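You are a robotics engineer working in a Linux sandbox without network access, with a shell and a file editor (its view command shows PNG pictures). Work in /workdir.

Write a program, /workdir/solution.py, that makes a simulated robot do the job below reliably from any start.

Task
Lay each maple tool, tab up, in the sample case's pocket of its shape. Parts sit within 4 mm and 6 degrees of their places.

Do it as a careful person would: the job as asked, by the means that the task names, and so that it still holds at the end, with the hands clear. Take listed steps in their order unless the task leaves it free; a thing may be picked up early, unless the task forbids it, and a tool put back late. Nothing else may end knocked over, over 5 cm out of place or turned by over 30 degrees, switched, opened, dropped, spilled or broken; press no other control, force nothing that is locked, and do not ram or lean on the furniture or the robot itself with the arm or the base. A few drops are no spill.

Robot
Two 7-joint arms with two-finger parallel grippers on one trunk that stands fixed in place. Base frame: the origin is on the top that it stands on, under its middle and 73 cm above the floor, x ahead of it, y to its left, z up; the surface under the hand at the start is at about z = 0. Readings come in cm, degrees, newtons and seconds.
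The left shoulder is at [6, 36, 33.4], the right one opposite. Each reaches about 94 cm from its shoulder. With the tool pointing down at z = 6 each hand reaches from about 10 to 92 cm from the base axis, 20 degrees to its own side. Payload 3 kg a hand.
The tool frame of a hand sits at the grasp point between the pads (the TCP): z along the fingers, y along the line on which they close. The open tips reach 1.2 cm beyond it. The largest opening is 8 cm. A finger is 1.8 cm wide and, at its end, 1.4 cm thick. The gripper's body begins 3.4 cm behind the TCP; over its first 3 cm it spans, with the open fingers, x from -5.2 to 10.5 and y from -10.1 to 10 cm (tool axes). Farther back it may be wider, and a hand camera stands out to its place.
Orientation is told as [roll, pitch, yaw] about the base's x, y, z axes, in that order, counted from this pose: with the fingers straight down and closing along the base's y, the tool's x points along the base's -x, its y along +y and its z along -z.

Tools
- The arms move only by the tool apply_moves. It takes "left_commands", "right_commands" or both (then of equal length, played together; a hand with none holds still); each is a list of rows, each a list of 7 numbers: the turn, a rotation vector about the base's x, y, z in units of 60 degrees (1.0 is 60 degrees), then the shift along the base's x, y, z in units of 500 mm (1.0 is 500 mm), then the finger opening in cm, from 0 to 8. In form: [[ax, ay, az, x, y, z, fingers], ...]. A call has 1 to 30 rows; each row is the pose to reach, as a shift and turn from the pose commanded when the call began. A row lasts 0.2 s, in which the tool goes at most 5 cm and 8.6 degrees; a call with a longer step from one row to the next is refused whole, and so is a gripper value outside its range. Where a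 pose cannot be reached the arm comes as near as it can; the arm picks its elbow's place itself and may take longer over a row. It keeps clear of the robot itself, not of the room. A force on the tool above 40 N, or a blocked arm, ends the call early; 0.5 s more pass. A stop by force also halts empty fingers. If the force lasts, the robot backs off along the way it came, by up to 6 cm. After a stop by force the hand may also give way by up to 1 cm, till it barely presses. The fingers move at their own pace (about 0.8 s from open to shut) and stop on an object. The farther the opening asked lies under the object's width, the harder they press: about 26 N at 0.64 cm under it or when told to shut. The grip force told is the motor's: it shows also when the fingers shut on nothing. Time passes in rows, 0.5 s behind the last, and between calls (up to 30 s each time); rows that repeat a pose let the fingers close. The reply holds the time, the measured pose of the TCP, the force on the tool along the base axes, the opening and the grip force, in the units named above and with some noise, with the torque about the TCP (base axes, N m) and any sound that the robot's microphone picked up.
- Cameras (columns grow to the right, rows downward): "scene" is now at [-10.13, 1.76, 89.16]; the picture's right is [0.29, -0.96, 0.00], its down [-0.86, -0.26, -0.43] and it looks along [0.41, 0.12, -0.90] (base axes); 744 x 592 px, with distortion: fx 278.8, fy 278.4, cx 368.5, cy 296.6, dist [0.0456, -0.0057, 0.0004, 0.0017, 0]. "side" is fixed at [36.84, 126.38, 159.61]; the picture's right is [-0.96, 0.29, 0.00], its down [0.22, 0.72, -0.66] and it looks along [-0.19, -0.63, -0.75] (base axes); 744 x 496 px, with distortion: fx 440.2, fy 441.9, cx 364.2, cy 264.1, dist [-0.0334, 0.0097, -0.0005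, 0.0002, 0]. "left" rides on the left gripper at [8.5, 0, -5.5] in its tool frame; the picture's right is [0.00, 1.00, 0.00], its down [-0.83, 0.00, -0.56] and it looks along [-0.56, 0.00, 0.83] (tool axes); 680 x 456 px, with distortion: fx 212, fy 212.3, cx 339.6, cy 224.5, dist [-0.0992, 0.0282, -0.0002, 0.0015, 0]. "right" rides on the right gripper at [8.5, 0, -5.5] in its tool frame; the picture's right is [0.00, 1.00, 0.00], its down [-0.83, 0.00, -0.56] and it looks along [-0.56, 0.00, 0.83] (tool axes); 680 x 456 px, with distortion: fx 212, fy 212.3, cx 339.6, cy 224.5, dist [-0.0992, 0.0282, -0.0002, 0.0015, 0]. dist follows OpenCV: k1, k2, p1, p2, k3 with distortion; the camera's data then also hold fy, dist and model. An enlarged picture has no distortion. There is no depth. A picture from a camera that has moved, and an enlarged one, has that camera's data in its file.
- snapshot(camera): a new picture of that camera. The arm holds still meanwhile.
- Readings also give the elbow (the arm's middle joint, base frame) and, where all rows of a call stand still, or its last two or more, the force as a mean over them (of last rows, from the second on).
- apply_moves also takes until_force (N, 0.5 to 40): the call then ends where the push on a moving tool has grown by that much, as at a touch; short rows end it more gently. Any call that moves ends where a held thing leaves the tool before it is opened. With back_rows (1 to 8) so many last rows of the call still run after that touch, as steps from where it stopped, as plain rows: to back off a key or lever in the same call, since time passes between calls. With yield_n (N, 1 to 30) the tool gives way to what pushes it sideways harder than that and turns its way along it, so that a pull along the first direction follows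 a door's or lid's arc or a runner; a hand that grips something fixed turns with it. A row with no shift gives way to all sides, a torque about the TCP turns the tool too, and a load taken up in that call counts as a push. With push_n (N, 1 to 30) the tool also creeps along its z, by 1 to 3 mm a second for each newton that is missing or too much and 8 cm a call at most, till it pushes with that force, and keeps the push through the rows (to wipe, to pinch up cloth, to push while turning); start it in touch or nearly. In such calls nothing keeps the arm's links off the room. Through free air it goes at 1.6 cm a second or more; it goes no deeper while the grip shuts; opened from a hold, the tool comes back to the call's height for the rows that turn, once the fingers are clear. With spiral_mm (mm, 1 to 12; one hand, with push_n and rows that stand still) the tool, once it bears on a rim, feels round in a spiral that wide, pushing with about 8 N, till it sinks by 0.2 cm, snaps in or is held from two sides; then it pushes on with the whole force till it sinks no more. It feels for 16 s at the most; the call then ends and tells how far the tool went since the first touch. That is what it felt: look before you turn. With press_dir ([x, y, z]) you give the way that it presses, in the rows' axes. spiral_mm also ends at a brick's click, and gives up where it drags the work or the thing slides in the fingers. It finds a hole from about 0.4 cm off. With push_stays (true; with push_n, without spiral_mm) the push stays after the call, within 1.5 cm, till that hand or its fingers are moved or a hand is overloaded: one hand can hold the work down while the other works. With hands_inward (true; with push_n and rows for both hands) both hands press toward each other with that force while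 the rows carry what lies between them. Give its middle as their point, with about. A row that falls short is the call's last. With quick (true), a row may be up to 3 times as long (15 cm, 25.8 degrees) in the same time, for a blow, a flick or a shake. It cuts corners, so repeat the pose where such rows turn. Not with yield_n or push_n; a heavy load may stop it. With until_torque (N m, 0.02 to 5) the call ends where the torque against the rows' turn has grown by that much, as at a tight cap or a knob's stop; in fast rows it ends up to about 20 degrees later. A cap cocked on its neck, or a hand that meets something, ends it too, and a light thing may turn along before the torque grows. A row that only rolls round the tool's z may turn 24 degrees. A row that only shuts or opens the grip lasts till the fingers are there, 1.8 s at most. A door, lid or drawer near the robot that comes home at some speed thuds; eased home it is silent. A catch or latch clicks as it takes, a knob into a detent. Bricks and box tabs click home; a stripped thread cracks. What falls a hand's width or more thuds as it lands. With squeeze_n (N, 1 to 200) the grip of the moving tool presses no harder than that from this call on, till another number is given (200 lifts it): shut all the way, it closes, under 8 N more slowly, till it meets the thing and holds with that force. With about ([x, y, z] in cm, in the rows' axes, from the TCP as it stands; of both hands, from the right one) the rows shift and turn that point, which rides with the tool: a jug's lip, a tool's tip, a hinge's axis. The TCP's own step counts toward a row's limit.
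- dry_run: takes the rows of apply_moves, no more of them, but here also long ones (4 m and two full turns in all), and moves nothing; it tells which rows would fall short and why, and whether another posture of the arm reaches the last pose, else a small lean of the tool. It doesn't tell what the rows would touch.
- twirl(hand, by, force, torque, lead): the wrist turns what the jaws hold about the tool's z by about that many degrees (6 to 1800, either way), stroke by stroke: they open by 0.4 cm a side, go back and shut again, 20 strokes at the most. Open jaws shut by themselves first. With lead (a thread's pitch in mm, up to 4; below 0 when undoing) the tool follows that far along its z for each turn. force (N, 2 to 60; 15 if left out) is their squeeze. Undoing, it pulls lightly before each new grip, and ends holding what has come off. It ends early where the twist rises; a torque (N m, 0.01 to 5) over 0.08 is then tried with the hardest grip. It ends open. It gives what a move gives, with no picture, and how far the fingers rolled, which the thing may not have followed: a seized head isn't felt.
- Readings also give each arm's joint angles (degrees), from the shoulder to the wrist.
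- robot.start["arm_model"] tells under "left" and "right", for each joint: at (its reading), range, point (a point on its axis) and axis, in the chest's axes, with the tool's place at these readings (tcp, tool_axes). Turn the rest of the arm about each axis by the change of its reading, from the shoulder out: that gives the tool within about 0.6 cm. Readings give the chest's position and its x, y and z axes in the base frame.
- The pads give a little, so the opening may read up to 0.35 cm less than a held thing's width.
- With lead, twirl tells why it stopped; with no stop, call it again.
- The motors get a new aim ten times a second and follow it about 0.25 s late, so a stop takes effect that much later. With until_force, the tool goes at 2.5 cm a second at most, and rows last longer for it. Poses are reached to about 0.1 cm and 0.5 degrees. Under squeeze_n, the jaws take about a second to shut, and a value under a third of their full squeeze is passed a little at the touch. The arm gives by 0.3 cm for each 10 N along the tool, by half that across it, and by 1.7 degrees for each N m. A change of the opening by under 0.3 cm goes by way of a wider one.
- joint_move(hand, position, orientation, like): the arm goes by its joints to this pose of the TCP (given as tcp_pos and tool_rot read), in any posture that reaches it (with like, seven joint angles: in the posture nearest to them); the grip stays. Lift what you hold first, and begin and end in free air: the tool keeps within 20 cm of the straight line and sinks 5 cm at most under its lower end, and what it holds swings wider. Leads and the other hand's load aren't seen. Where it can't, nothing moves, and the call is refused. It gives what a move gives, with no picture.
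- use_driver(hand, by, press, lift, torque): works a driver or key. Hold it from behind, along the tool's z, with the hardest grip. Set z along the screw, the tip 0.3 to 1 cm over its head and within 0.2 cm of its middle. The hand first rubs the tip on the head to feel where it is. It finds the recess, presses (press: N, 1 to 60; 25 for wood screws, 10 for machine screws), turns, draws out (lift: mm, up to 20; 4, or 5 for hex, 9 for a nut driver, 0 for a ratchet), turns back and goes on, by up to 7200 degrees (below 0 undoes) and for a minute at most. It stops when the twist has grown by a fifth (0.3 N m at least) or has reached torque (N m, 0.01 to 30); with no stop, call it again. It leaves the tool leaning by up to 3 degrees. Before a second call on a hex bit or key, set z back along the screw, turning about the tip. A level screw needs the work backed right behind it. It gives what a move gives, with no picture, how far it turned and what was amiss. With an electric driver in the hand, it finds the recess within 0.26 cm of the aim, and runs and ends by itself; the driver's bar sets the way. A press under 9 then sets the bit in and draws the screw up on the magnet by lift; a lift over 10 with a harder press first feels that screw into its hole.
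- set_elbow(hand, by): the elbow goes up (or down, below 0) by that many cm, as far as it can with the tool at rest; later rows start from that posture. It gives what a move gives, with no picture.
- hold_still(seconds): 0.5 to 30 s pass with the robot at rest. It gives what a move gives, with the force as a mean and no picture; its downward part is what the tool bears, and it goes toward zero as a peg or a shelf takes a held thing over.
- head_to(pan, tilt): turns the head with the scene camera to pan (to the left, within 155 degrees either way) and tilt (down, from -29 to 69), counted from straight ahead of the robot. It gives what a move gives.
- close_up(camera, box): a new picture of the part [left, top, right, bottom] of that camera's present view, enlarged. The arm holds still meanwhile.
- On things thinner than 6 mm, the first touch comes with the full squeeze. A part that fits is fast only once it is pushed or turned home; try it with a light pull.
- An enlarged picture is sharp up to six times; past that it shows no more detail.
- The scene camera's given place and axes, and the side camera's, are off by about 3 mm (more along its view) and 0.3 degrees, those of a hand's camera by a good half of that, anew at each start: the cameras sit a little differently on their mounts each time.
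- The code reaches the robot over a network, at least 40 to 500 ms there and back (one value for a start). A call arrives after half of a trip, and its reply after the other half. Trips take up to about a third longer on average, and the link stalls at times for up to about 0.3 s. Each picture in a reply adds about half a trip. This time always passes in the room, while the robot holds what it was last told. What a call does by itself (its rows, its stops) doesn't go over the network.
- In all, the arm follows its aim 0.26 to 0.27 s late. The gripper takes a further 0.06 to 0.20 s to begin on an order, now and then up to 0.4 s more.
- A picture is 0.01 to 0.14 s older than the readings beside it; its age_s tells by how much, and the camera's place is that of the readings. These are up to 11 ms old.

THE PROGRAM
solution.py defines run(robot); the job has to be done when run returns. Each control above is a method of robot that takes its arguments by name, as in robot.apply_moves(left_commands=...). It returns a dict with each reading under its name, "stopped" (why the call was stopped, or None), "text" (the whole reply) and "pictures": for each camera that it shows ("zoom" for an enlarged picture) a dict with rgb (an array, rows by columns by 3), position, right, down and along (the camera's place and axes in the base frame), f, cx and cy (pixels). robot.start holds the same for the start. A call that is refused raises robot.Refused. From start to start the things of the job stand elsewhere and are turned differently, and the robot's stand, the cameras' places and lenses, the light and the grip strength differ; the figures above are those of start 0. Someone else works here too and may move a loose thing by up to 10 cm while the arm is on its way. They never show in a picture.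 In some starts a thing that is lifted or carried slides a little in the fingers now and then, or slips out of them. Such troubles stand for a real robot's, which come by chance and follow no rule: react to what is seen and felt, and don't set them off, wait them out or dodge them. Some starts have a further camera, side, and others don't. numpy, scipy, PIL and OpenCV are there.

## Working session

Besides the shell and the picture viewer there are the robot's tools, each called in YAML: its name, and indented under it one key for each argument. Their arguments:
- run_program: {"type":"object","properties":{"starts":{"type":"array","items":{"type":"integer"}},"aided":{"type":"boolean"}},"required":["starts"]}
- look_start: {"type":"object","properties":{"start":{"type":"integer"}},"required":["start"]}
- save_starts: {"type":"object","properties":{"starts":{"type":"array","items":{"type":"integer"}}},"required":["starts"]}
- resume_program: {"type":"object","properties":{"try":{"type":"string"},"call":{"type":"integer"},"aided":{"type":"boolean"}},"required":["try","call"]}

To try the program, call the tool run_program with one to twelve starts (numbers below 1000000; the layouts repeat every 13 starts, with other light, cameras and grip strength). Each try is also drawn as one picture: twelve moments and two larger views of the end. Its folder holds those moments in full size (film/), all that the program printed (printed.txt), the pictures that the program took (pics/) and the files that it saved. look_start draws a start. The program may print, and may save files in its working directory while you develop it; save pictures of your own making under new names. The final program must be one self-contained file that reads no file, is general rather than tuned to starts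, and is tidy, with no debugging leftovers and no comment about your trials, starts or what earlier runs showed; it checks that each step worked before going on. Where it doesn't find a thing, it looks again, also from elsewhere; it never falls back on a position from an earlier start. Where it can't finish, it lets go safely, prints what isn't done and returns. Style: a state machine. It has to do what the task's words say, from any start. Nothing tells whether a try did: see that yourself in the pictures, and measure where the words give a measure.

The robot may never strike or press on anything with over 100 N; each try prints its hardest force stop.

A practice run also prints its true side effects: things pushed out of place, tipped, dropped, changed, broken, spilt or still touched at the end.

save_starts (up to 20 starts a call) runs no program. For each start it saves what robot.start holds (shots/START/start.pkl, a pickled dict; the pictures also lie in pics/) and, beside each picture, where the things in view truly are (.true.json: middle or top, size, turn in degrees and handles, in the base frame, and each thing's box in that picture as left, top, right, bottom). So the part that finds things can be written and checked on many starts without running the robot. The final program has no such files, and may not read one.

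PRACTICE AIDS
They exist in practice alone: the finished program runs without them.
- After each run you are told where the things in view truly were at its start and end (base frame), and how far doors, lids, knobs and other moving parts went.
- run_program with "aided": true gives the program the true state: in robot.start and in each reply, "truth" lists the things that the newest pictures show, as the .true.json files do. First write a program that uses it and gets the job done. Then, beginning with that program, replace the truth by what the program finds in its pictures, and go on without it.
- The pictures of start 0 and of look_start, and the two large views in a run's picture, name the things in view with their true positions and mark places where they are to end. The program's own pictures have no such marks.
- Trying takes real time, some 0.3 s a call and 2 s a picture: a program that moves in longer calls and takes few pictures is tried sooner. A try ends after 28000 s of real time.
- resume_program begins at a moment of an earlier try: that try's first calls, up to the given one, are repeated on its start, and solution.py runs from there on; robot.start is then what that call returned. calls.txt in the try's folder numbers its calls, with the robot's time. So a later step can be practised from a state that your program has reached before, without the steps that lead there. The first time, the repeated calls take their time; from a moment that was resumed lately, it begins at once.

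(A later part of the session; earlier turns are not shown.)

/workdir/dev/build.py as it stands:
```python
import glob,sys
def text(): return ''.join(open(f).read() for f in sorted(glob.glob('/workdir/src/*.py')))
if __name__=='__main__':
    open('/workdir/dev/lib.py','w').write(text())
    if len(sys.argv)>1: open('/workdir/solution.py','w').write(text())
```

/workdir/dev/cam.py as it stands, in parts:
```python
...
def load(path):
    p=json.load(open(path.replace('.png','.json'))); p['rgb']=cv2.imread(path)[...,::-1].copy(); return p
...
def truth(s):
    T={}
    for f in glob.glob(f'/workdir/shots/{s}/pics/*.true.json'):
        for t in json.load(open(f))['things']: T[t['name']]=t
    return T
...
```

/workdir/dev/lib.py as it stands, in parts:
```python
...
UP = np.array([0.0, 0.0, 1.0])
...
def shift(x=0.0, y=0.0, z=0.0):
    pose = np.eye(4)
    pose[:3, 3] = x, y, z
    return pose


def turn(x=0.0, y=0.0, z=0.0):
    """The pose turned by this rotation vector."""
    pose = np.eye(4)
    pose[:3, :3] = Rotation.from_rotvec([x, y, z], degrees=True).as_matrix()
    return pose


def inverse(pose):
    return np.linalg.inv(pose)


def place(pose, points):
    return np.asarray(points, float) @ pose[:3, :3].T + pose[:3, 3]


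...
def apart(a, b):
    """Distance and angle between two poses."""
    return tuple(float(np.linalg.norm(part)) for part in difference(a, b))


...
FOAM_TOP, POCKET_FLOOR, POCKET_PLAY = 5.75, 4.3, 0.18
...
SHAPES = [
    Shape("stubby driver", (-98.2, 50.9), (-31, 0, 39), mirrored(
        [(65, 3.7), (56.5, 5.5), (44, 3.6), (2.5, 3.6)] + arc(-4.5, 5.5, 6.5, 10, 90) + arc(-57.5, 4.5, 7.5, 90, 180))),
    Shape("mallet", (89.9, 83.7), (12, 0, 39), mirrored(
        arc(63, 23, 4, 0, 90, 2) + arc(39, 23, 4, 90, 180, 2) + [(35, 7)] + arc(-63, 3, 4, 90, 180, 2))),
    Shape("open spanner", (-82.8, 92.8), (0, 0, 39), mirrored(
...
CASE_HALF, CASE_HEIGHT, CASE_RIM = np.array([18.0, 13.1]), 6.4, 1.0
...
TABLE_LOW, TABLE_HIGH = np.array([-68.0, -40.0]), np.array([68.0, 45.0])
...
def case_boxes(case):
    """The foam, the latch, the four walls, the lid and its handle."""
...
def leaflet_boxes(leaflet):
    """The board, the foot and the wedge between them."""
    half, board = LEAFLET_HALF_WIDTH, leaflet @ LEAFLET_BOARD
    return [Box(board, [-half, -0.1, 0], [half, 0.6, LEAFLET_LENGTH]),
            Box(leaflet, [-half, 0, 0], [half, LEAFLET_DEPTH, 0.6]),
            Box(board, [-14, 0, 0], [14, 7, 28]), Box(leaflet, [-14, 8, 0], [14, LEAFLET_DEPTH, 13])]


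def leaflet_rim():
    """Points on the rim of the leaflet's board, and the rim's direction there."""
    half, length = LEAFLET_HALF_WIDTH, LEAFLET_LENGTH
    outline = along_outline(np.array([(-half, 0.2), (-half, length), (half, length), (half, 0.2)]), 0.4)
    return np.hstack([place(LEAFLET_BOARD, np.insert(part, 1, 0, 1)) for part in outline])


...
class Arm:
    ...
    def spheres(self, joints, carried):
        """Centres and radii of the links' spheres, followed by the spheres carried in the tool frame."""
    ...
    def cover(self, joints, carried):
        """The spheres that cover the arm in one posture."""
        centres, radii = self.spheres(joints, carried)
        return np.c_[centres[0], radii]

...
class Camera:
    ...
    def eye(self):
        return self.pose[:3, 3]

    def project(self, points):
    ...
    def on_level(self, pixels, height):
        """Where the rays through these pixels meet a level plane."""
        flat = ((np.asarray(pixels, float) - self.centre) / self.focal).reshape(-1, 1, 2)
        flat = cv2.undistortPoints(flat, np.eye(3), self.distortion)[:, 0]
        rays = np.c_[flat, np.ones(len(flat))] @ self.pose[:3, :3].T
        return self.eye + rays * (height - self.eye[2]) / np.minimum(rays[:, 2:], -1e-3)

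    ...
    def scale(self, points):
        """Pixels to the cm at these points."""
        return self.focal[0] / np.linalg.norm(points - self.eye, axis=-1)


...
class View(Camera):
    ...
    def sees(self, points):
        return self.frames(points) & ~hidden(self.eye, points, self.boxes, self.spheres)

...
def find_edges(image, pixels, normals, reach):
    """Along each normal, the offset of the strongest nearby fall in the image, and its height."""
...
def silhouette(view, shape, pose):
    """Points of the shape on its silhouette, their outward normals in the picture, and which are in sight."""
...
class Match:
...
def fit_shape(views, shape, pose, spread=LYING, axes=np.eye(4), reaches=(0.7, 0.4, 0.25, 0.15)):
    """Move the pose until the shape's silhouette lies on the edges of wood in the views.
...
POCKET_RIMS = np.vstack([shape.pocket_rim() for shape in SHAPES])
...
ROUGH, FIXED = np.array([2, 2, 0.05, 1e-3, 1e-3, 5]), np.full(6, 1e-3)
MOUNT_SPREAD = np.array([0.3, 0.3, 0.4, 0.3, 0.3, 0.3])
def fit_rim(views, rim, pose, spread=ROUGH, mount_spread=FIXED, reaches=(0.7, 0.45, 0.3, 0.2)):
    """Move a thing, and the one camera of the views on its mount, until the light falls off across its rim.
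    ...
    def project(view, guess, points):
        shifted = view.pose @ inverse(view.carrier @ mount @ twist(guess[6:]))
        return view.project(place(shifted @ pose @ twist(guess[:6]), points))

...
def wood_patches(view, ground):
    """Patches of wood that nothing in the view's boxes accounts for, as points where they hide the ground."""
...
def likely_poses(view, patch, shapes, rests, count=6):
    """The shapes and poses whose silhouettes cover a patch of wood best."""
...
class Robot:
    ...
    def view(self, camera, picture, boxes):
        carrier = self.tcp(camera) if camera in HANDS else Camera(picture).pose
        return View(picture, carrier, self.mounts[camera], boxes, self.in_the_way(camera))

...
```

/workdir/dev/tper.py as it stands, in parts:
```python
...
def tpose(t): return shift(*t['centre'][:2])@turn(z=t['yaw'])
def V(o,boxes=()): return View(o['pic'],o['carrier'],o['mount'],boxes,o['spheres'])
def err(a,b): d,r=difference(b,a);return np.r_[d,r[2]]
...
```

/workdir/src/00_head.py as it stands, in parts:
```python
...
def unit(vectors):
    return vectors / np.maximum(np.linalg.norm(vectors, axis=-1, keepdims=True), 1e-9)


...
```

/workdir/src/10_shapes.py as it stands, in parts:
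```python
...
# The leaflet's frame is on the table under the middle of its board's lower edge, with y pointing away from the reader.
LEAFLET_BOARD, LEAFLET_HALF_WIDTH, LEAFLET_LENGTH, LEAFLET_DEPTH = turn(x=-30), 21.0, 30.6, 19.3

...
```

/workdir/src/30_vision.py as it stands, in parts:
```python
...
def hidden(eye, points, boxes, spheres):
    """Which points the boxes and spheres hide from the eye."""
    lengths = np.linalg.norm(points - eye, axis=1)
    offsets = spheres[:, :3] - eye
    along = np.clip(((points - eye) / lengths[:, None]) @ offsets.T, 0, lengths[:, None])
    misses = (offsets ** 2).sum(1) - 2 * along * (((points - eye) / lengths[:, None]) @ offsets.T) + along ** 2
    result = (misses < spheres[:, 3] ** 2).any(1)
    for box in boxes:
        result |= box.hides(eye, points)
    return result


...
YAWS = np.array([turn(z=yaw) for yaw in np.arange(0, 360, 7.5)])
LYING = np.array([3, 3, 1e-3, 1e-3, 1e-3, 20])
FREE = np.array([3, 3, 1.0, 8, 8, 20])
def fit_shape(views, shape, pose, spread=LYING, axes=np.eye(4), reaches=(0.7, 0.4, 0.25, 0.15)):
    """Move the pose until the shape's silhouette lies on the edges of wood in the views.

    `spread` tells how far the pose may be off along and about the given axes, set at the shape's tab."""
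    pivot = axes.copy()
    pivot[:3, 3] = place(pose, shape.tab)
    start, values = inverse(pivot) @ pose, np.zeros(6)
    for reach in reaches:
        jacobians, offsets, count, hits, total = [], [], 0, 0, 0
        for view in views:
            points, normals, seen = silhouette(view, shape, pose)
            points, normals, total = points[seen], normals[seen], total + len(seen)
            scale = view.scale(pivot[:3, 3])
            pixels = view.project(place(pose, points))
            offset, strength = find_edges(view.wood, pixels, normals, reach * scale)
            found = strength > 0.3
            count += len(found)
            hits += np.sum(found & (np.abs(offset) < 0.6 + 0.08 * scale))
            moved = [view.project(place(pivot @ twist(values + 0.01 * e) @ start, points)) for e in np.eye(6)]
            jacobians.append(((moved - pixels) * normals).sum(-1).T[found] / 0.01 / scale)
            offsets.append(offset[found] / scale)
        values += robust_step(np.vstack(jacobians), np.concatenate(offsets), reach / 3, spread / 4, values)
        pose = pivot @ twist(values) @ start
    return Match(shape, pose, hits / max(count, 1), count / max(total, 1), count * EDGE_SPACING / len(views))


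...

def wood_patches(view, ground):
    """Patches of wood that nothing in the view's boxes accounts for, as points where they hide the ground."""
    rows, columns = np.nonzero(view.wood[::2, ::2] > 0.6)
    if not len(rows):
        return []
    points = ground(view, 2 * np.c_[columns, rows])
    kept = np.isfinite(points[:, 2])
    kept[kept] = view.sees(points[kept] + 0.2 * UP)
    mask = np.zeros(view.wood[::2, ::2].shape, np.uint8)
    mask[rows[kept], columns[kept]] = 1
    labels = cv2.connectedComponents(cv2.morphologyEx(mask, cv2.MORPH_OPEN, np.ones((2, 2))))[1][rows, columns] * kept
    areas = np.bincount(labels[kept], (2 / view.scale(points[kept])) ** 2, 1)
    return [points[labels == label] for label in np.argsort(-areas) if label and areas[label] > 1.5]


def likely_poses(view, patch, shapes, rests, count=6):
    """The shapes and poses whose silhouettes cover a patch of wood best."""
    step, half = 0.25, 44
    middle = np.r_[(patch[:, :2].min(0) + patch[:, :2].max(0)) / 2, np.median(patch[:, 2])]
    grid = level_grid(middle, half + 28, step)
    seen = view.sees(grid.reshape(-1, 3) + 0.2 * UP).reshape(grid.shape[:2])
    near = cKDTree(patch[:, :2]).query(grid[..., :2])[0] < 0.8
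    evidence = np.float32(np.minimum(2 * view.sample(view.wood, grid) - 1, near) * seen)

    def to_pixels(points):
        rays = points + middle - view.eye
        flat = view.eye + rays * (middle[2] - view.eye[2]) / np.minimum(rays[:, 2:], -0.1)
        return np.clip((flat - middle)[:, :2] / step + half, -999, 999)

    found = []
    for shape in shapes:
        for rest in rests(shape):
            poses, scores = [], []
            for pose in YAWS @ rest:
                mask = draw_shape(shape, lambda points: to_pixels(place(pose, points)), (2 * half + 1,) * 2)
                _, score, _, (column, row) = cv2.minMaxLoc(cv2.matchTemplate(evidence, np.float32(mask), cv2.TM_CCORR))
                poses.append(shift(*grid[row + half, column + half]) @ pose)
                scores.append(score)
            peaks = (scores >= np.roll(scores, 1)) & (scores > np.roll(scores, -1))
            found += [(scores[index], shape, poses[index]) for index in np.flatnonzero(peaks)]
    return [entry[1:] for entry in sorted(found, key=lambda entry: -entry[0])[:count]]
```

```bash
cd /workdir/dev; cat > tleaf.py <<'E'
from tper import *
import lib
D=[]
for s in (0,1,2,3,5,6):
    out=pickle.load(open(f'../runs/011_start{s}/out.pkl','rb'));T=out[-1]['truth']
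    tc=tpose(T['sample case']);tl=tpose(T['leaflet'])@shift(0,-9.65)
    _,m,a2=fit_rim([V(out[1])],POCKET_RIMS,tc,FIXED,MOUNT_SPREAD*4,(1,.7,.45,.3,.2));out[2]['mount']=m
    D.append((V(out[2],case_boxes(tc)),tl))
for ang in (29,30,31):
  for L in (29.9,30.2,30.5):
    lib.LEAFLET_LENGTH=L;lib.LEAFLET_BOARD=turn(x=-ang);rim=leaflet_rim()
    r=[fit_rim([v],rim,tl,np.array([6,6,1e-3,1e-3,1e-3,15]),reaches=(1.5,.8,.4,.3)) for v,tl in D]
    E=np.array([err(x[0],d[1]) for x,d in zip(r,D)])
    print(ang,L,np.array([x[2] for x in r]),E.mean(0),E.std(0))
E
python tleaf.py; cat > trec.py <<'E'
from tper import *
def make_ground(case):
    def ground(view,pixels):
        top,low=view.on_level(pixels,FOAM_TOP),view.on_level(pixels,0)
        inside=(np.abs(place(inverse(case),top)[:,:2])<CASE_HALF-CASE_RIM).all(1)
        local=place(inverse(case),low)[:,:2]
        low[((local<TABLE_LOW)|(local>TABLE_HIGH)).any(1)]=np.nan
        return np.where(inside[:,None],top,low)
    return ground
for s in map(int,sys.argv[1:]):
    out=pickle.load(open(f'../runs/011_start{s}/out.pkl','rb'));T=out[-1]['truth']
    T={**truth(s),**T}
    tc=tpose(T['sample case']);tl=tpose(T['leaflet'])@shift(0,-9.65)
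    _,m,a2=fit_rim([V(out[1])],POCKET_RIMS,tc,FIXED,MOUNT_SPREAD*4,(1,.7,.45,.3,.2))
    fixed=case_boxes(tc)+leaflet_boxes(tl)
    for i,o in enumerate(out[3:],3):
        if o['hand']=='scene': o['mount']=m
        v=V(o,fixed);t0=time.time();P=wood_patches(v,make_ground(tc));t1=time.time()
        for p in P:
            t1=time.time()
            M=sorted([fit_shape([v],sh,q) for sh,q in likely_poses(v,p,SHAPES,lambda sh:[np.eye(4)])],key=lambda m:-m.score)
            if not M: print(s,i,'nothing',p.mean(0));continue
            b=M[0];t=tpose(T['maple '+b.shape.name]);e=err(b.pose,t)
            if b.shape.name=='pocket level': e[3]=(e[3]+90)%180-90
            ok=np.abs(e[:2]).max()<1 and abs(e[3])<8
            r=[x for x in M[1:] if x.shape is not b.shape or (apart(x.pose,b.pose)[1]>30 and len(b.shape.seats)==1)]
            print(s,i,'ok ' if ok else 'BAD',f'{b.shape.name:14s} ag {b.agreement:.2f} seen {b.seen:.2f} sc {b.score:5.1f} px/cm {v.scale(p.mean(0)):4.1f} |',(f'{r[0].agreement:.2f} {r[0].score:5.1f}' if r else '').ljust(10),e[[0,1,3]] if ok else p.mean(0),round(time.time()-t1,1))
E
export OMP_NUM_THREADS=1 OPENBLAS_NUM_THREADS=1; (python trec.py 0 1 2 > r1.txt &  python trec.py 3 5 6 > r2.txt; wait); cat r1.txt r2.txt > r.txt; grep -c 'ok ' r.txt; grep -v 'ok ' r.txt; echo; grep 'ok ' r.txt | awk '{for(i=1;i<=NF;i++) if($i=="ag") print $(i+1), $0}' | sort -n | head -25 | cut -d' ' -f2-
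```

```text
29 29.9 [0.71 0.5  0.63 0.63 0.54 0.47] [ 0.03  0.02  0.   -0.02] [0.04 0.07 0.   0.36]
29 30.2 [0.69 0.49 0.56 0.46 0.53 0.43] [ 0.14  0.03  0.   -0.19] [0.13 0.06 0.   0.37]
29 30.5 [1.   0.84 0.93 1.   0.89 0.83] [0.02 0.01 0.   0.03] [0.04 0.08 0.   0.37]
30 29.9 [0.71 0.6  0.61 0.58 0.59 0.45] [ 0.09 -0.08  0.   -0.34] [0.17 0.12 0.   0.45]
30 30.2 [0.75 0.63 0.63 0.63 0.61 0.59] [ 0.13 -0.08  0.   -0.38] [0.06 0.15 0.   0.43]
30 30.5 [0.96 0.94 0.91 0.99 0.93 0.95] [-0.05 -0.09 -0.   -0.07] [0.05 0.14 0.   0.41]
31 29.9 [0.45 0.45 0.39 0.45 0.49 0.54] [ 0.29 -0.04  0.   -1.27] [0.11 0.16 0.   0.29]
31 30.2 [0.64 0.61 0.59 0.78 0.67 0.57] [ 0.1  -0.2   0.   -0.29] [0.05 0.22 0.   0.34]
31 30.5 [0.67 0.67 0.52 0.57 0.68 0.59] [-0.12 -0.09 -0.   -0.38] [0.07 0.16 0.   0.34]
361
0 9 BAD dusting brush  ag 0.71 seen 0.49 sc   6.0 px/cm  3.8 | 0.64   4.8 [47.17 -9.77  0.  ] 0.7
0 9 BAD pliers         ag 0.65 seen 0.16 sc   1.8 px/cm  4.1 | 0.67   1.8 [33.67 75.45 -0.  ] 0.7
0 10 BAD ring spanner   ag 0.64 seen 0.48 sc   4.0 px/cm  3.3 | 0.61   3.2 [15.06 48.46  0.  ] 0.7
0 10 BAD mallet         ag 0.67 seen 0.22 sc   2.8 px/cm  2.9 | 0.56   0.8 [ 5.86 52.82  0.  ] 0.7
0 10 BAD mallet         ag 0.72 seen 0.15 sc   2.6 px/cm  3.1 | 0.79   2.2 [46.99 -9.96  0.  ] 0.6
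0 11 BAD stubby driver  ag 0.73 seen 1.00 sc  14.4 px/cm  1.9 | 0.60   6.6 [ 15.24 -27.78  -0.  ] 0.6
0 11 BAD ring spanner   ag 0.53 seen 0.91 sc   1.2 px/cm  2.0 | 0.46  -1.8 [ 27.59 -25.22  -0.  ] 0.7
0 11 BAD plumb bob      ag 0.60 seen 1.00 sc   4.2 px/cm  6.3 | 0.58   3.6 [35.35 65.27  0.  ] 0.7
0 11 BAD plumb bob      ag 0.85 seen 0.40 sc   5.6 px/cm  2.4 | 0.84   5.0 [11.66 -2.87  0.  ] 0.6
0 12 BAD pocket level   ag 0.57 seen 0.86 sc   2.6 px/cm  6.1 | 0.53   1.2 [47.  -6.8  0. ] 0.7
1 3 BAD pocket level   ag 0.91 seen 0.20 sc   5.2 px/cm  9.8 | 0.90   4.6 [40.43 10.5   0.  ] 0.6
1 6 BAD mallet         ag 1.00 seen 0.12 sc   4.8 px/cm 12.4 | 1.00   4.8 [ 22.27 -36.64   0.  ] 0.7
1 9 BAD dusting brush  ag 0.94 seen 0.13 sc   3.2 px/cm  4.4 | 0.89   3.0 [ 34.45 -35.79   0.  ] 0.6
1 10 BAD try square     ag 0.74 seen 0.78 sc  12.2 px/cm  3.4 | 0.72  10.4 [17.66 16.83  0.  ] 0.7
1 10 BAD magnifier      ag 0.88 seen 0.35 sc   7.8 px/cm  2.8 | 0.94   6.0 [ 7.06 -5.65  0.  ] 0.6
1 11 BAD pliers         ag 0.69 seen 1.00 sc  13.4 px/cm  1.9 | 0.71  12.2 [ 36.55 -62.52   0.  ] 0.6
1 11 BAD dusting brush  ag 0.55 seen 1.00 sc   2.8 px/cm  2.0 | 0.55   2.2 [ 23.55 -56.55   0.  ] 0.6
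1 11 BAD plumb bob      ag 0.57 seen 1.00 sc   3.0 px/cm  3.7 | 0.55   2.6 [59.22 -5.49  0.  ] 0.6
1 12 BAD open spanner   ag 0.82 seen 0.17 sc   4.2 px/cm  5.1 | 0.83   3.0 [21.69 17.19  0.  ] 0.6
1 13 BAD dusting brush  ag 0.66 seen 1.00 sc   9.4 px/cm  5.3 | 0.64   7.8 [ 52.77 -25.99   0.  ] 0.6
1 14 BAD mallet         ag 0.63 seen 0.43 sc   3.6 px/cm  6.7 | 0.56   2.8 [ 54.17 -27.3   -0.  ] 0.6
2 4 BAD try square     ag 1.00 seen 0.22 sc   7.6 px/cm  8.7 | 0.88   7.6 [41.94 70.32  0.  ] 0.6
2 5 BAD mallet         ag 1.00 seen 0.12 sc   4.8 px/cm 10.0 | 1.00   4.8 [22.55 43.63 -0.  ] 0.6
2 7 BAD mallet         ag 0.86 seen 0.22 sc   6.4 px/cm 10.0 | 0.85   6.4 [ 37.45 -21.9   -0.  ] 0.6
2 12 BAD dusting brush  ag 0.94 seen 0.34 sc   9.0 px/cm  2.9 | 0.98   8.4 [41.66 72.43  0.  ] 0.6
2 13 BAD mallet         ag 0.77 seen 0.28 sc   5.8 px/cm  4.1 | 0.77   5.2 [ 32.01 -16.57   0.  ] 0.6
3 3 BAD magnifier      ag 0.68 seen 0.49 sc   7.0 px/cm  9.7 | 0.67   5.2 [ 9.73 24.33  0.  ] 0.7
3 7 BAD stubby driver  ag 0.96 seen 0.16 sc   4.4 px/cm  9.7 | 0.92   4.2 [ 39.87 -12.51   0.  ] 0.7
3 9 BAD ring spanner   ag 0.43 seen 1.00 sc  -4.2 px/cm  5.5 | 0.42  -5.2 [34.33 47.71  0.  ] 0.7
3 9 BAD magnifier      ag 1.00 seen 0.21 sc   7.2 px/cm  2.9 | 1.00   7.2 [ 38.66 -40.36  -0.  ] 0.7
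3 11 BAD ring spanner   ag 0.88 seen 0.85 sc  20.4 px/cm  2.0 | 0.79  16.4 [  0.72 -20.05  -0.  ] 0.7
3 11 BAD plumb bob      ag 0.71 seen 0.86 sc   7.8 px/cm  1.9 | 0.67   7.0 [ 28.46 -39.86   0.  ] 0.6
3 11 BAD plumb bob      ag 0.95 seen 0.34 sc   7.4 px/cm  2.5 | 0.94   6.2 [ 49.7  -17.33  -0.  ] 0.7
3 12 BAD magnifier      ag 0.46 seen 0.66 sc  -1.6 px/cm  3.8 | 0.27  -8.2 [35.14 43.02 -0.  ] 0.7
3 14 BAD pliers         ag 0.76 seen 0.65 sc  11.4 px/cm  2.2 | 0.65   6.2 [15.42 59.76  0.  ] 0.6
3 14 BAD mallet         ag 0.84 seen 0.63 sc  17.6 px/cm  2.8 | 0.74   9.8 [ 2.41 22.6  -0.  ] 0.6
5 9 BAD plumb bob      ag 0.42 seen 0.92 sc  -3.4 px/cm  3.4 | 0.38  -4.4 [ 18.44 -51.82  -0.  ] 0.6
5 9 BAD pliers         ag 0.00 seen 0.00 sc  -0.0 px/cm  3.6 | 0.00  -0.0 [ 29.14 -49.47   0.  ] 0.6
5 10 BAD angle key      ag 0.69 seen 1.00 sc   7.4 px/cm  3.4 | 0.50   0.2 [ 2.42 20.8   0.  ] 0.6
5 11 BAD dusting brush  ag 0.44 seen 1.00 sc  -3.8 px/cm  5.6 | 0.42  -6.0 [53.33 18.19  0.  ] 0.6
5 12 BAD clamp          ag 0.96 seen 0.11 sc   4.6 px/cm  4.7 | 1.00   4.4 [ 9.55 25.24 -0.  ] 0.6
5 12 BAD mallet         ag 1.00 seen 0.10 sc   3.0 px/cm  3.8 | 0.83   2.4 [ 19.88 -49.66  -0.  ] 0.6
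6 5 BAD ring spanner   ag 1.00 seen 0.23 sc   7.4 px/cm  8.9 | 0.97   7.0 [ 39.19 -57.67  -0.  ] 0.6
6 9 BAD plumb bob      ag 0.65 seen 0.84 sc   5.2 px/cm  3.5 | 0.55   1.8 [ 25.08 -55.15  -0.  ] 0.6
6 9 BAD ring spanner   ag 0.62 seen 0.34 sc   2.6 px/cm  8.1 | 0.59   2.0 [38.    3.24 -0.  ] 0.6
6 10 BAD dusting brush  ag 0.60 seen 0.21 sc   1.0 px/cm  2.1 | 0.57   0.8 [  2.9  -65.64   0.  ] 0.6
6 11 BAD try square     ag 0.92 seen 0.23 sc   6.0 px/cm  3.1 | 0.97   5.4 [  6.7  -13.68   0.  ] 0.6
6 11 BAD plumb bob      ag 0.86 seen 0.54 sc   8.0 px/cm  2.1 | 0.81   6.6 [  8.03 -59.48   0.  ] 0.6
6 12 BAD try square     ag 0.87 seen 0.25 sc   5.8 px/cm  5.6 | 1.00   4.4 [ 13.48 -21.21   0.  ] 0.6
6 14 BAD plumb bob      ag 0.72 seen 1.00 sc   9.4 px/cm  3.7 | 0.66   7.6 [  8.78 -53.77  -0.  ] 0.6

0 13 ok  magnifier      ag 0.51 seen 1.00 sc   0.8 px/cm  3.9 | 0.45  -1.6 [-0.25  0.09  1.27] 0.6
6 12 ok  dusting brush  ag 0.53 seen 1.00 sc   2.6 px/cm  6.7 | 0.50   0.0 [-0.04 -0.27  0.44] 0.6
0 11 ok  magnifier      ag 0.56 seen 1.00 sc   3.4 px/cm  2.0 | 0.46  -1.8 [ 0.15  0.72 -2.56] 0.6
0 9 ok  ring spanner   ag 0.58 seen 1.00 sc   6.0 px/cm  6.5 | 0.40  -5.8 [ 0.02 -0.    0.12] 0.7
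5 12 ok  clamp          ag 0.58 seen 1.00 sc   5.0 px/cm  4.0 | 0.35  -5.8 [-0.06  0.02 -1.79] 0.6
0 12 ok  try square     ag 0.59 seen 0.47 sc   3.0 px/cm  3.6 | 0.46  -1.0 [-0.01  0.7  -0.61] 0.7
0 13 ok  angle key      ag 0.59 seen 1.00 sc   4.4 px/cm  5.0 | 0.57   3.0 [ 0.09 -0.07  1.08] 0.6
0 14 ok  magnifier      ag 0.59 seen 1.00 sc   6.8 px/cm  4.6 | 0.55   1.8 [-0.09  0.08 -0.78] 0.6
0 9 ok  open spanner   ag 0.59 seen 0.73 sc   5.6 px/cm  3.3 | 0.51   0.4 [-0.18  0.44 -0.61] 0.8
5 11 ok  pocket level   ag 0.59 seen 1.00 sc   4.6 px/cm  5.4 | 0.51   0.4 [ 0.19  0.19 -2.21] 0.6
0 12 ok  ring spanner   ag 0.61 seen 0.53 sc   3.2 px/cm  4.0 | 0.49  -0.2 [0.13 0.86 3.02] 0.7
3 9 ok  plumb bob      ag 0.61 seen 1.00 sc   4.2 px/cm  4.7 | 0.55   2.0 [0.03 0.16 2.83] 0.8
6 11 ok  pocket level   ag 0.61 seen 1.00 sc   5.4 px/cm  7.3 | 0.51   0.6 [ 0.01 -0.04  0.6 ] 0.6
0 9 ok  pocket level   ag 0.62 seen 1.00 sc   5.4 px/cm  5.6 | 0.59   3.6 [-0.25  0.06  1.36] 0.7
2 3 ok  ring spanner   ag 0.62 seen 0.20 sc   1.8 px/cm  9.4 | 0.61   1.4 [-0.44  0.13 -4.84] 0.6
1 11 ok  try square     ag 0.63 seen 1.00 sc   8.4 px/cm  4.6 | 0.33 -11.8 [-0.22  0.06  0.75] 0.6
2 7 ok  angle key      ag 0.63 seen 1.00 sc   6.4 px/cm 11.2 | 0.47  -1.2 [ 0.01  0.19 -0.7 ] 0.6
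3 10 ok  pocket level   ag 0.63 seen 1.00 sc   7.4 px/cm  5.5 | 0.45  -2.4 [ 0.18 -0.05 -0.23] 0.6
0 12 ok  pocket level   ag 0.64 seen 1.00 sc   6.0 px/cm  3.6 | 0.55   2.0 [ 0.06  0.52 -1.25] 0.7
1 10 ok  pocket level   ag 0.64 seen 1.00 sc   7.2 px/cm  5.0 | 0.56   2.2 [-0.1   0.41  2.  ] 0.6
1 12 ok  magnifier      ag 0.65 seen 0.71 sc   7.0 px/cm  4.2 | 0.62   3.0 [-0.17  0.41 -0.01] 0.6
3 13 ok  stubby driver  ag 0.65 seen 0.80 sc   7.8 px/cm  4.4 | 0.65   4.4 [-0.47 -0.26 -0.1 ] 0.7
6 11 ok  clamp          ag 0.65 seen 1.00 sc   9.8 px/cm  3.8 | 0.45  -1.8 [-0.41 -0.32 -0.48] 0.6
2 9 ok  pocket level   ag 0.66 seen 1.00 sc   6.6 px/cm  3.2 | 0.51   0.2 [ 0.38 -0.08 -0.47] 0.6
5 14 ok  angle key      ag 0.66 seen 1.00 sc   8.2 px/cm  4.3 | 0.44  -2.8 [-0.    0.32 -0.82] 0.6
```

```bash
cd /workdir/dev; cat > tbias.py <<'E'
from tper import *
for s in (0,1,2,3,5,6):
    out=pickle.load(open(f'../runs/011_start{s}/out.pkl','rb'));T={**truth(s),**out[-1]['truth']}
    tc=tpose(T['sample case']);tl=tpose(T['leaflet'])@shift(0,-9.65)
    _,m,a2=fit_rim([V(out[1])],POCKET_RIMS,tc,FIXED,MOUNT_SPREAD*4,(1,.7,.45,.3,.2))
    fixed=case_boxes(tc)+leaflet_boxes(tl);R={}
    for i,o in enumerate(out[3:],3):
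        if o['hand']=='scene': o['mount']=m
        v=V(o,fixed)
        for sh in SHAPES:
            p=tpose(T['maple '+sh.name])
            if not v.sees(place(p,sh.corners)+.1*UP).all() or v.scale(p[:3,3])<3.5: continue
            q=fit_shape([v],sh,p).pose;pts,n,seen=silhouette(v,sh,q)
            off,st=find_edges(v.wood,v.project(place(q,pts)),n,3)
            R.setdefault(o['hand'],[]).append((v.scale(p[:3,3]),np.median(off[st>.3]),np.subtract(*np.percentile(off[st>.3],[84,16]))/2,(st>.3).mean(),np.median(st)))
    for h,r in R.items(): print(s,h,len(r),np.mean(r,0),np.std(r,0)[1].round(2))
E
python tbias.py
```

```text
0 scene 10 [11.    0.44  0.57  0.99  0.75] 0.25
0 left 14 [4.97 0.41 0.62 0.97 0.7 ] 0.2
0 right 12 [4.72 0.38 0.7  0.95 0.7 ] 0.17
1 scene 12 [10.27  0.4   0.58  0.99  0.74] 0.28
1 left 12 [4.54 0.29 0.57 0.96 0.69] 0.18
1 right 12 [4.42 0.31 0.49 0.96 0.69] 0.18
2 scene 12 [10.91  0.52  0.71  0.99  0.74] 0.36
2 left 13 [4.69 0.2  0.54 0.96 0.69] 0.18
2 right 11 [5.14 0.21 0.48 0.98 0.72] 0.21
3 scene 15 [10.95  0.32  0.57  1.    0.73] 0.24
3 left 15 [4.94 0.26 0.61 0.96 0.68] 0.31
3 right 13 [5.46 0.25 0.56 0.98 0.69] 0.24
5 scene 14 [10.25  0.27  0.48  0.99  0.74] 0.19
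5 left 12 [5.22 0.21 0.66 0.93 0.63] 0.44
5 right 6 [4.79 0.29 0.64 0.96 0.7 ] 0.16
6 scene 11 [11.2   0.42  0.59  0.99  0.73] 0.14
6 left 7 [5.29 0.16 0.64 0.95 0.65] 0.33
6 right 13 [4.84 0.12 0.58 0.97 0.68] 0.41
```

```bash
cd /workdir/dev; python - <<'E'
p='/workdir/src/30_vision.py';s=open(p).read()
s=s.replace('''            found = strength > 0.3
            count += len(found)
            hits += np.sum(found & (np.abs(offset) < 0.6 + 0.08 * scale))
''','''            offset, found = offset - WOOD_BLEED, strength > 0.3
            count += len(found)
            hits += np.sum(found & (np.abs(offset) < 1 + 0.06 * scale))
''')
s=s.replace("LYING = np.array","WOOD_BLEED = 0.35  # pixels by which blur widens wood\nLYING = np.array")
i=s.index("def wood_patches");j=s.index("def likely_poses")
s=s[:i]+'''def wood_patches(view, ground):
    """Patches of wood that none of the view's boxes accounts for, as the points of the ground that they cover."""
    rows, columns = np.nonzero(view.wood > 0.6)
    if not len(rows):
        return []
    points = ground(view, np.c_[columns, rows])
    kept = np.isfinite(points[:, 2])
    kept[kept] = view.sees(points[kept] + 0.2 * UP)
    mask = np.zeros(view.wood.shape, np.uint8)
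    mask[rows[kept], columns[kept]] = 1
    labels = cv2.connectedComponents(mask)[1][rows, columns]
    areas = np.bincount(labels[kept], view.scale(points[kept]) ** -2, 1)
    return [points[labels == label] for label in np.argsort(-areas) if areas[label] > 1.5]


'''+s[j:]
s=s.replace('''    lengths = np.linalg.norm(points - eye, axis=1)
    offsets = spheres[:, :3] - eye
    along = np.clip(((points - eye) / lengths[:, None]) @ offsets.T, 0, lengths[:, None])
    misses = (offsets ** 2).sum(1) - 2 * along * (((points - eye) / lengths[:, None]) @ offsets.T) + along ** 2
    result = (misses < spheres[:, 3] ** 2).any(1)
''','''    lengths, rays = np.linalg.norm(points - eye, axis=1), unit(points - eye)
    result = np.zeros(len(points), bool)
    for offset, radius in zip(spheres[:, :3] - eye, spheres[:, 3]):
        ahead = rays @ offset
        along = np.clip(ahead, 0, lengths)
        result |= offset @ offset - along * (2 * ahead - along) < radius ** 2
''')
open(p,'w').write(s)
p='/workdir/src/10_shapes.py';s=open(p).read()
s=s.replace("turn(x=-30), 21.0, 30.6, 19.3","turn(x=-29.5), 21.0, 30.5, 19.3")
open(p,'w').write(s)
E
python build.py; export OMP_NUM_THREADS=1 OPENBLAS_NUM_THREADS=1; (python trec.py 0 1 2 > r1.txt &  python trec.py 3 5 6 > r2.txt; wait); cat r1.txt r2.txt | awk '$2<9' > r.txt; grep -c 'ok ' r.txt; grep -v 'ok ' r.txt; echo; grep 'ok ' r.txt | awk '{for(i=1;i<=NF;i++) if($i=="ag") print $(i+1), $0}' | sort -n | head -12 | cut -d' ' -f2-; echo; grep 'ok ' r.txt | awk '{for(i=1;i<=NF;i++) if($i=="sc") a=$(i+1); else if($i=="|") b=$(i+2); print b/a, $0}' | sort -rn | head -12
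```

```text
138
1 3 BAD pocket level   ag 1.00 seen 0.16 sc   6.2 px/cm  9.8 | 1.00   5.8 [40.51 10.6   0.  ] 0.7
1 6 BAD mallet         ag 1.00 seen 0.12 sc   4.8 px/cm 12.4 | 1.00   4.8 [ 22.38 -36.56  -0.  ] 0.7
2 3 BAD ring spanner   ag 0.81 seen 0.19 sc   4.6 px/cm  9.4 | 0.78   4.2 [ 8.96 19.38  0.  ] 0.6
2 3 BAD mallet         ag 1.00 seen 0.11 sc   4.6 px/cm  8.4 | 1.00   4.6 [22.65 43.78  0.  ] 0.6
2 3 BAD try square     ag 1.00 seen 0.11 sc   3.6 px/cm  7.7 | 1.00   3.6 [44.55 43.69 -0.  ] 0.6
2 4 BAD mallet         ag 1.00 seen 0.11 sc   4.6 px/cm 10.4 | 1.00   3.8 [22.66 43.77  0.  ] 0.6
2 5 BAD magnifier      ag 1.00 seen 0.11 sc   4.0 px/cm 10.0 | 1.00   3.8 [22.65 43.77  0.  ] 0.6
2 6 BAD dusting brush  ag 0.68 seen 0.13 sc   1.4 px/cm 12.0 | 0.73   1.0 [22.67 43.77 -0.  ] 0.6
6 5 BAD ring spanner   ag 1.00 seen 0.23 sc   7.4 px/cm  8.9 | 1.00   7.2 [ 39.26 -57.61  -0.  ] 0.7
6 5 BAD pliers         ag 0.94 seen 0.14 sc   5.4 px/cm  9.9 | 1.00   3.6 [ 24.32 -43.71   0.  ] 0.6
6 7 BAD magnifier      ag 1.00 seen 0.16 sc   6.2 px/cm  9.1 | 0.97   6.0 [ 14.48 -21.63   0.  ] 0.6
6 7 BAD stubby driver  ag 1.00 seen 0.13 sc   4.0 px/cm  8.2 | 1.00   3.8 [ 24.32 -43.71  -0.  ] 0.6

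2 5 ok  angle key      ag 0.79 seen 0.56 sc   8.4 px/cm 11.3 | 0.65   2.8 [ 0.    0.17 -1.59] 0.6
2 7 ok  angle key      ag 0.84 seen 1.00 sc  16.8 px/cm 11.2 | 0.55   2.4 [ 0.03  0.14 -0.57] 0.7
2 7 ok  magnifier      ag 0.87 seen 1.00 sc  28.6 px/cm 10.1 | 0.58   3.2 [-0.05  0.01  0.97] 0.7
1 4 ok  try square     ag 0.88 seen 1.00 sc  34.2 px/cm 11.6 | 0.65   8.0 [-0.03 -0.07  0.64] 0.7
2 5 ok  ring spanner   ag 0.88 seen 1.00 sc  29.2 px/cm 11.3 | 0.54   3.2 [ 0.01 -0.03 -0.21] 0.7
2 8 ok  magnifier      ag 0.88 seen 1.00 sc  28.6 px/cm 12.2 | 0.50   0.2 [-0.05  0.01  0.7 ] 0.6
2 4 ok  pocket level   ag 0.89 seen 0.44 sc   9.4 px/cm  8.7 | 0.98   8.0 [-0.   -0.09  1.49] 0.6
6 4 ok  pocket level   ag 0.89 seen 1.00 sc  21.6 px/cm 11.5 | 0.52   1.0 [-0.08  0.    0.07] 0.7
1 6 ok  ring spanner   ag 0.90 seen 0.38 sc  11.4 px/cm 13.1 | 0.68   4.6 [ 0.07  0.09 -0.72] 0.7
2 7 ok  dusting brush  ag 0.91 seen 0.32 sc   7.8 px/cm 10.0 | 0.80   5.2 [0.02 0.21 1.83] 0.6
0 8 ok  magnifier      ag 0.92 seen 1.00 sc  33.0 px/cm 11.8 | 0.50   0.2 [-0.06  0.06  0.38] 0.7
1 4 ok  ring spanner   ag 0.92 seen 0.42 sc  13.0 px/cm 12.7 | 0.65   4.6 [ 0.1   0.1  -1.17] 0.7

0.875 0 4 ok  plumb bob      ag 1.00 seen 0.33 sc   6.4 px/cm  8.9 | 0.91   5.6 [-0.02 -0.04 -1.37] 0.6
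0.875 0 3 ok  plumb bob      ag 1.00 seen 0.32 sc   6.4 px/cm  7.2 | 0.97   5.6 [-0.01  0.   -1.9 ] 0.6
0.863636 2 3 ok  pocket level   ag 0.96 seen 0.39 sc   8.8 px/cm  7.0 | 1.00   7.6 [ 0.06  0.03 -1.33] 0.6
0.857143 0 6 ok  pocket level   ag 0.98 seen 0.53 sc  11.2 px/cm 10.9 | 0.93   9.6 [ 0.01 -0.03 -0.81] 0.6
0.851064 2 4 ok  pocket level   ag 0.89 seen 0.44 sc   9.4 px/cm  8.7 | 0.98   8.0 [-0.   -0.09  1.49] 0.6
0.84375 5 8 ok  pliers         ag 1.00 seen 0.15 sc   6.4 px/cm  9.5 | 0.81   5.4 [-0.15  0.13  0.59] 0.7
0.772727 3 3 ok  plumb bob      ag 1.00 seen 0.45 sc   8.8 px/cm  7.9 | 0.84   6.8 [-0.04 -0.01  0.89] 0.6
0.758621 6 8 ok  magnifier      ag 0.94 seen 0.35 sc  11.6 px/cm  9.2 | 0.85   8.8 [-0.11 -0.03  0.19] 0.6
0.735849 5 6 ok  pocket level   ag 0.95 seen 0.53 sc  10.6 px/cm 10.9 | 0.84   7.8 [ 0.07  0.01 -2.42] 0.6
0.672131 3 7 ok  magnifier      ag 0.98 seen 0.68 sc  24.4 px/cm  9.0 | 0.90  16.4 [-0.09  0.05 -0.04] 0.7
0.666667 2 7 ok  dusting brush  ag 0.91 seen 0.32 sc   7.8 px/cm 10.0 | 0.80   5.2 [0.02 0.21 1.83] 0.6
0.626016 0 7 ok  magnifier      ag 0.94 seen 0.71 sc  24.6 px/cm  9.8 | 0.82  15.4 [-0.1   0.06  0.61] 0.7
```

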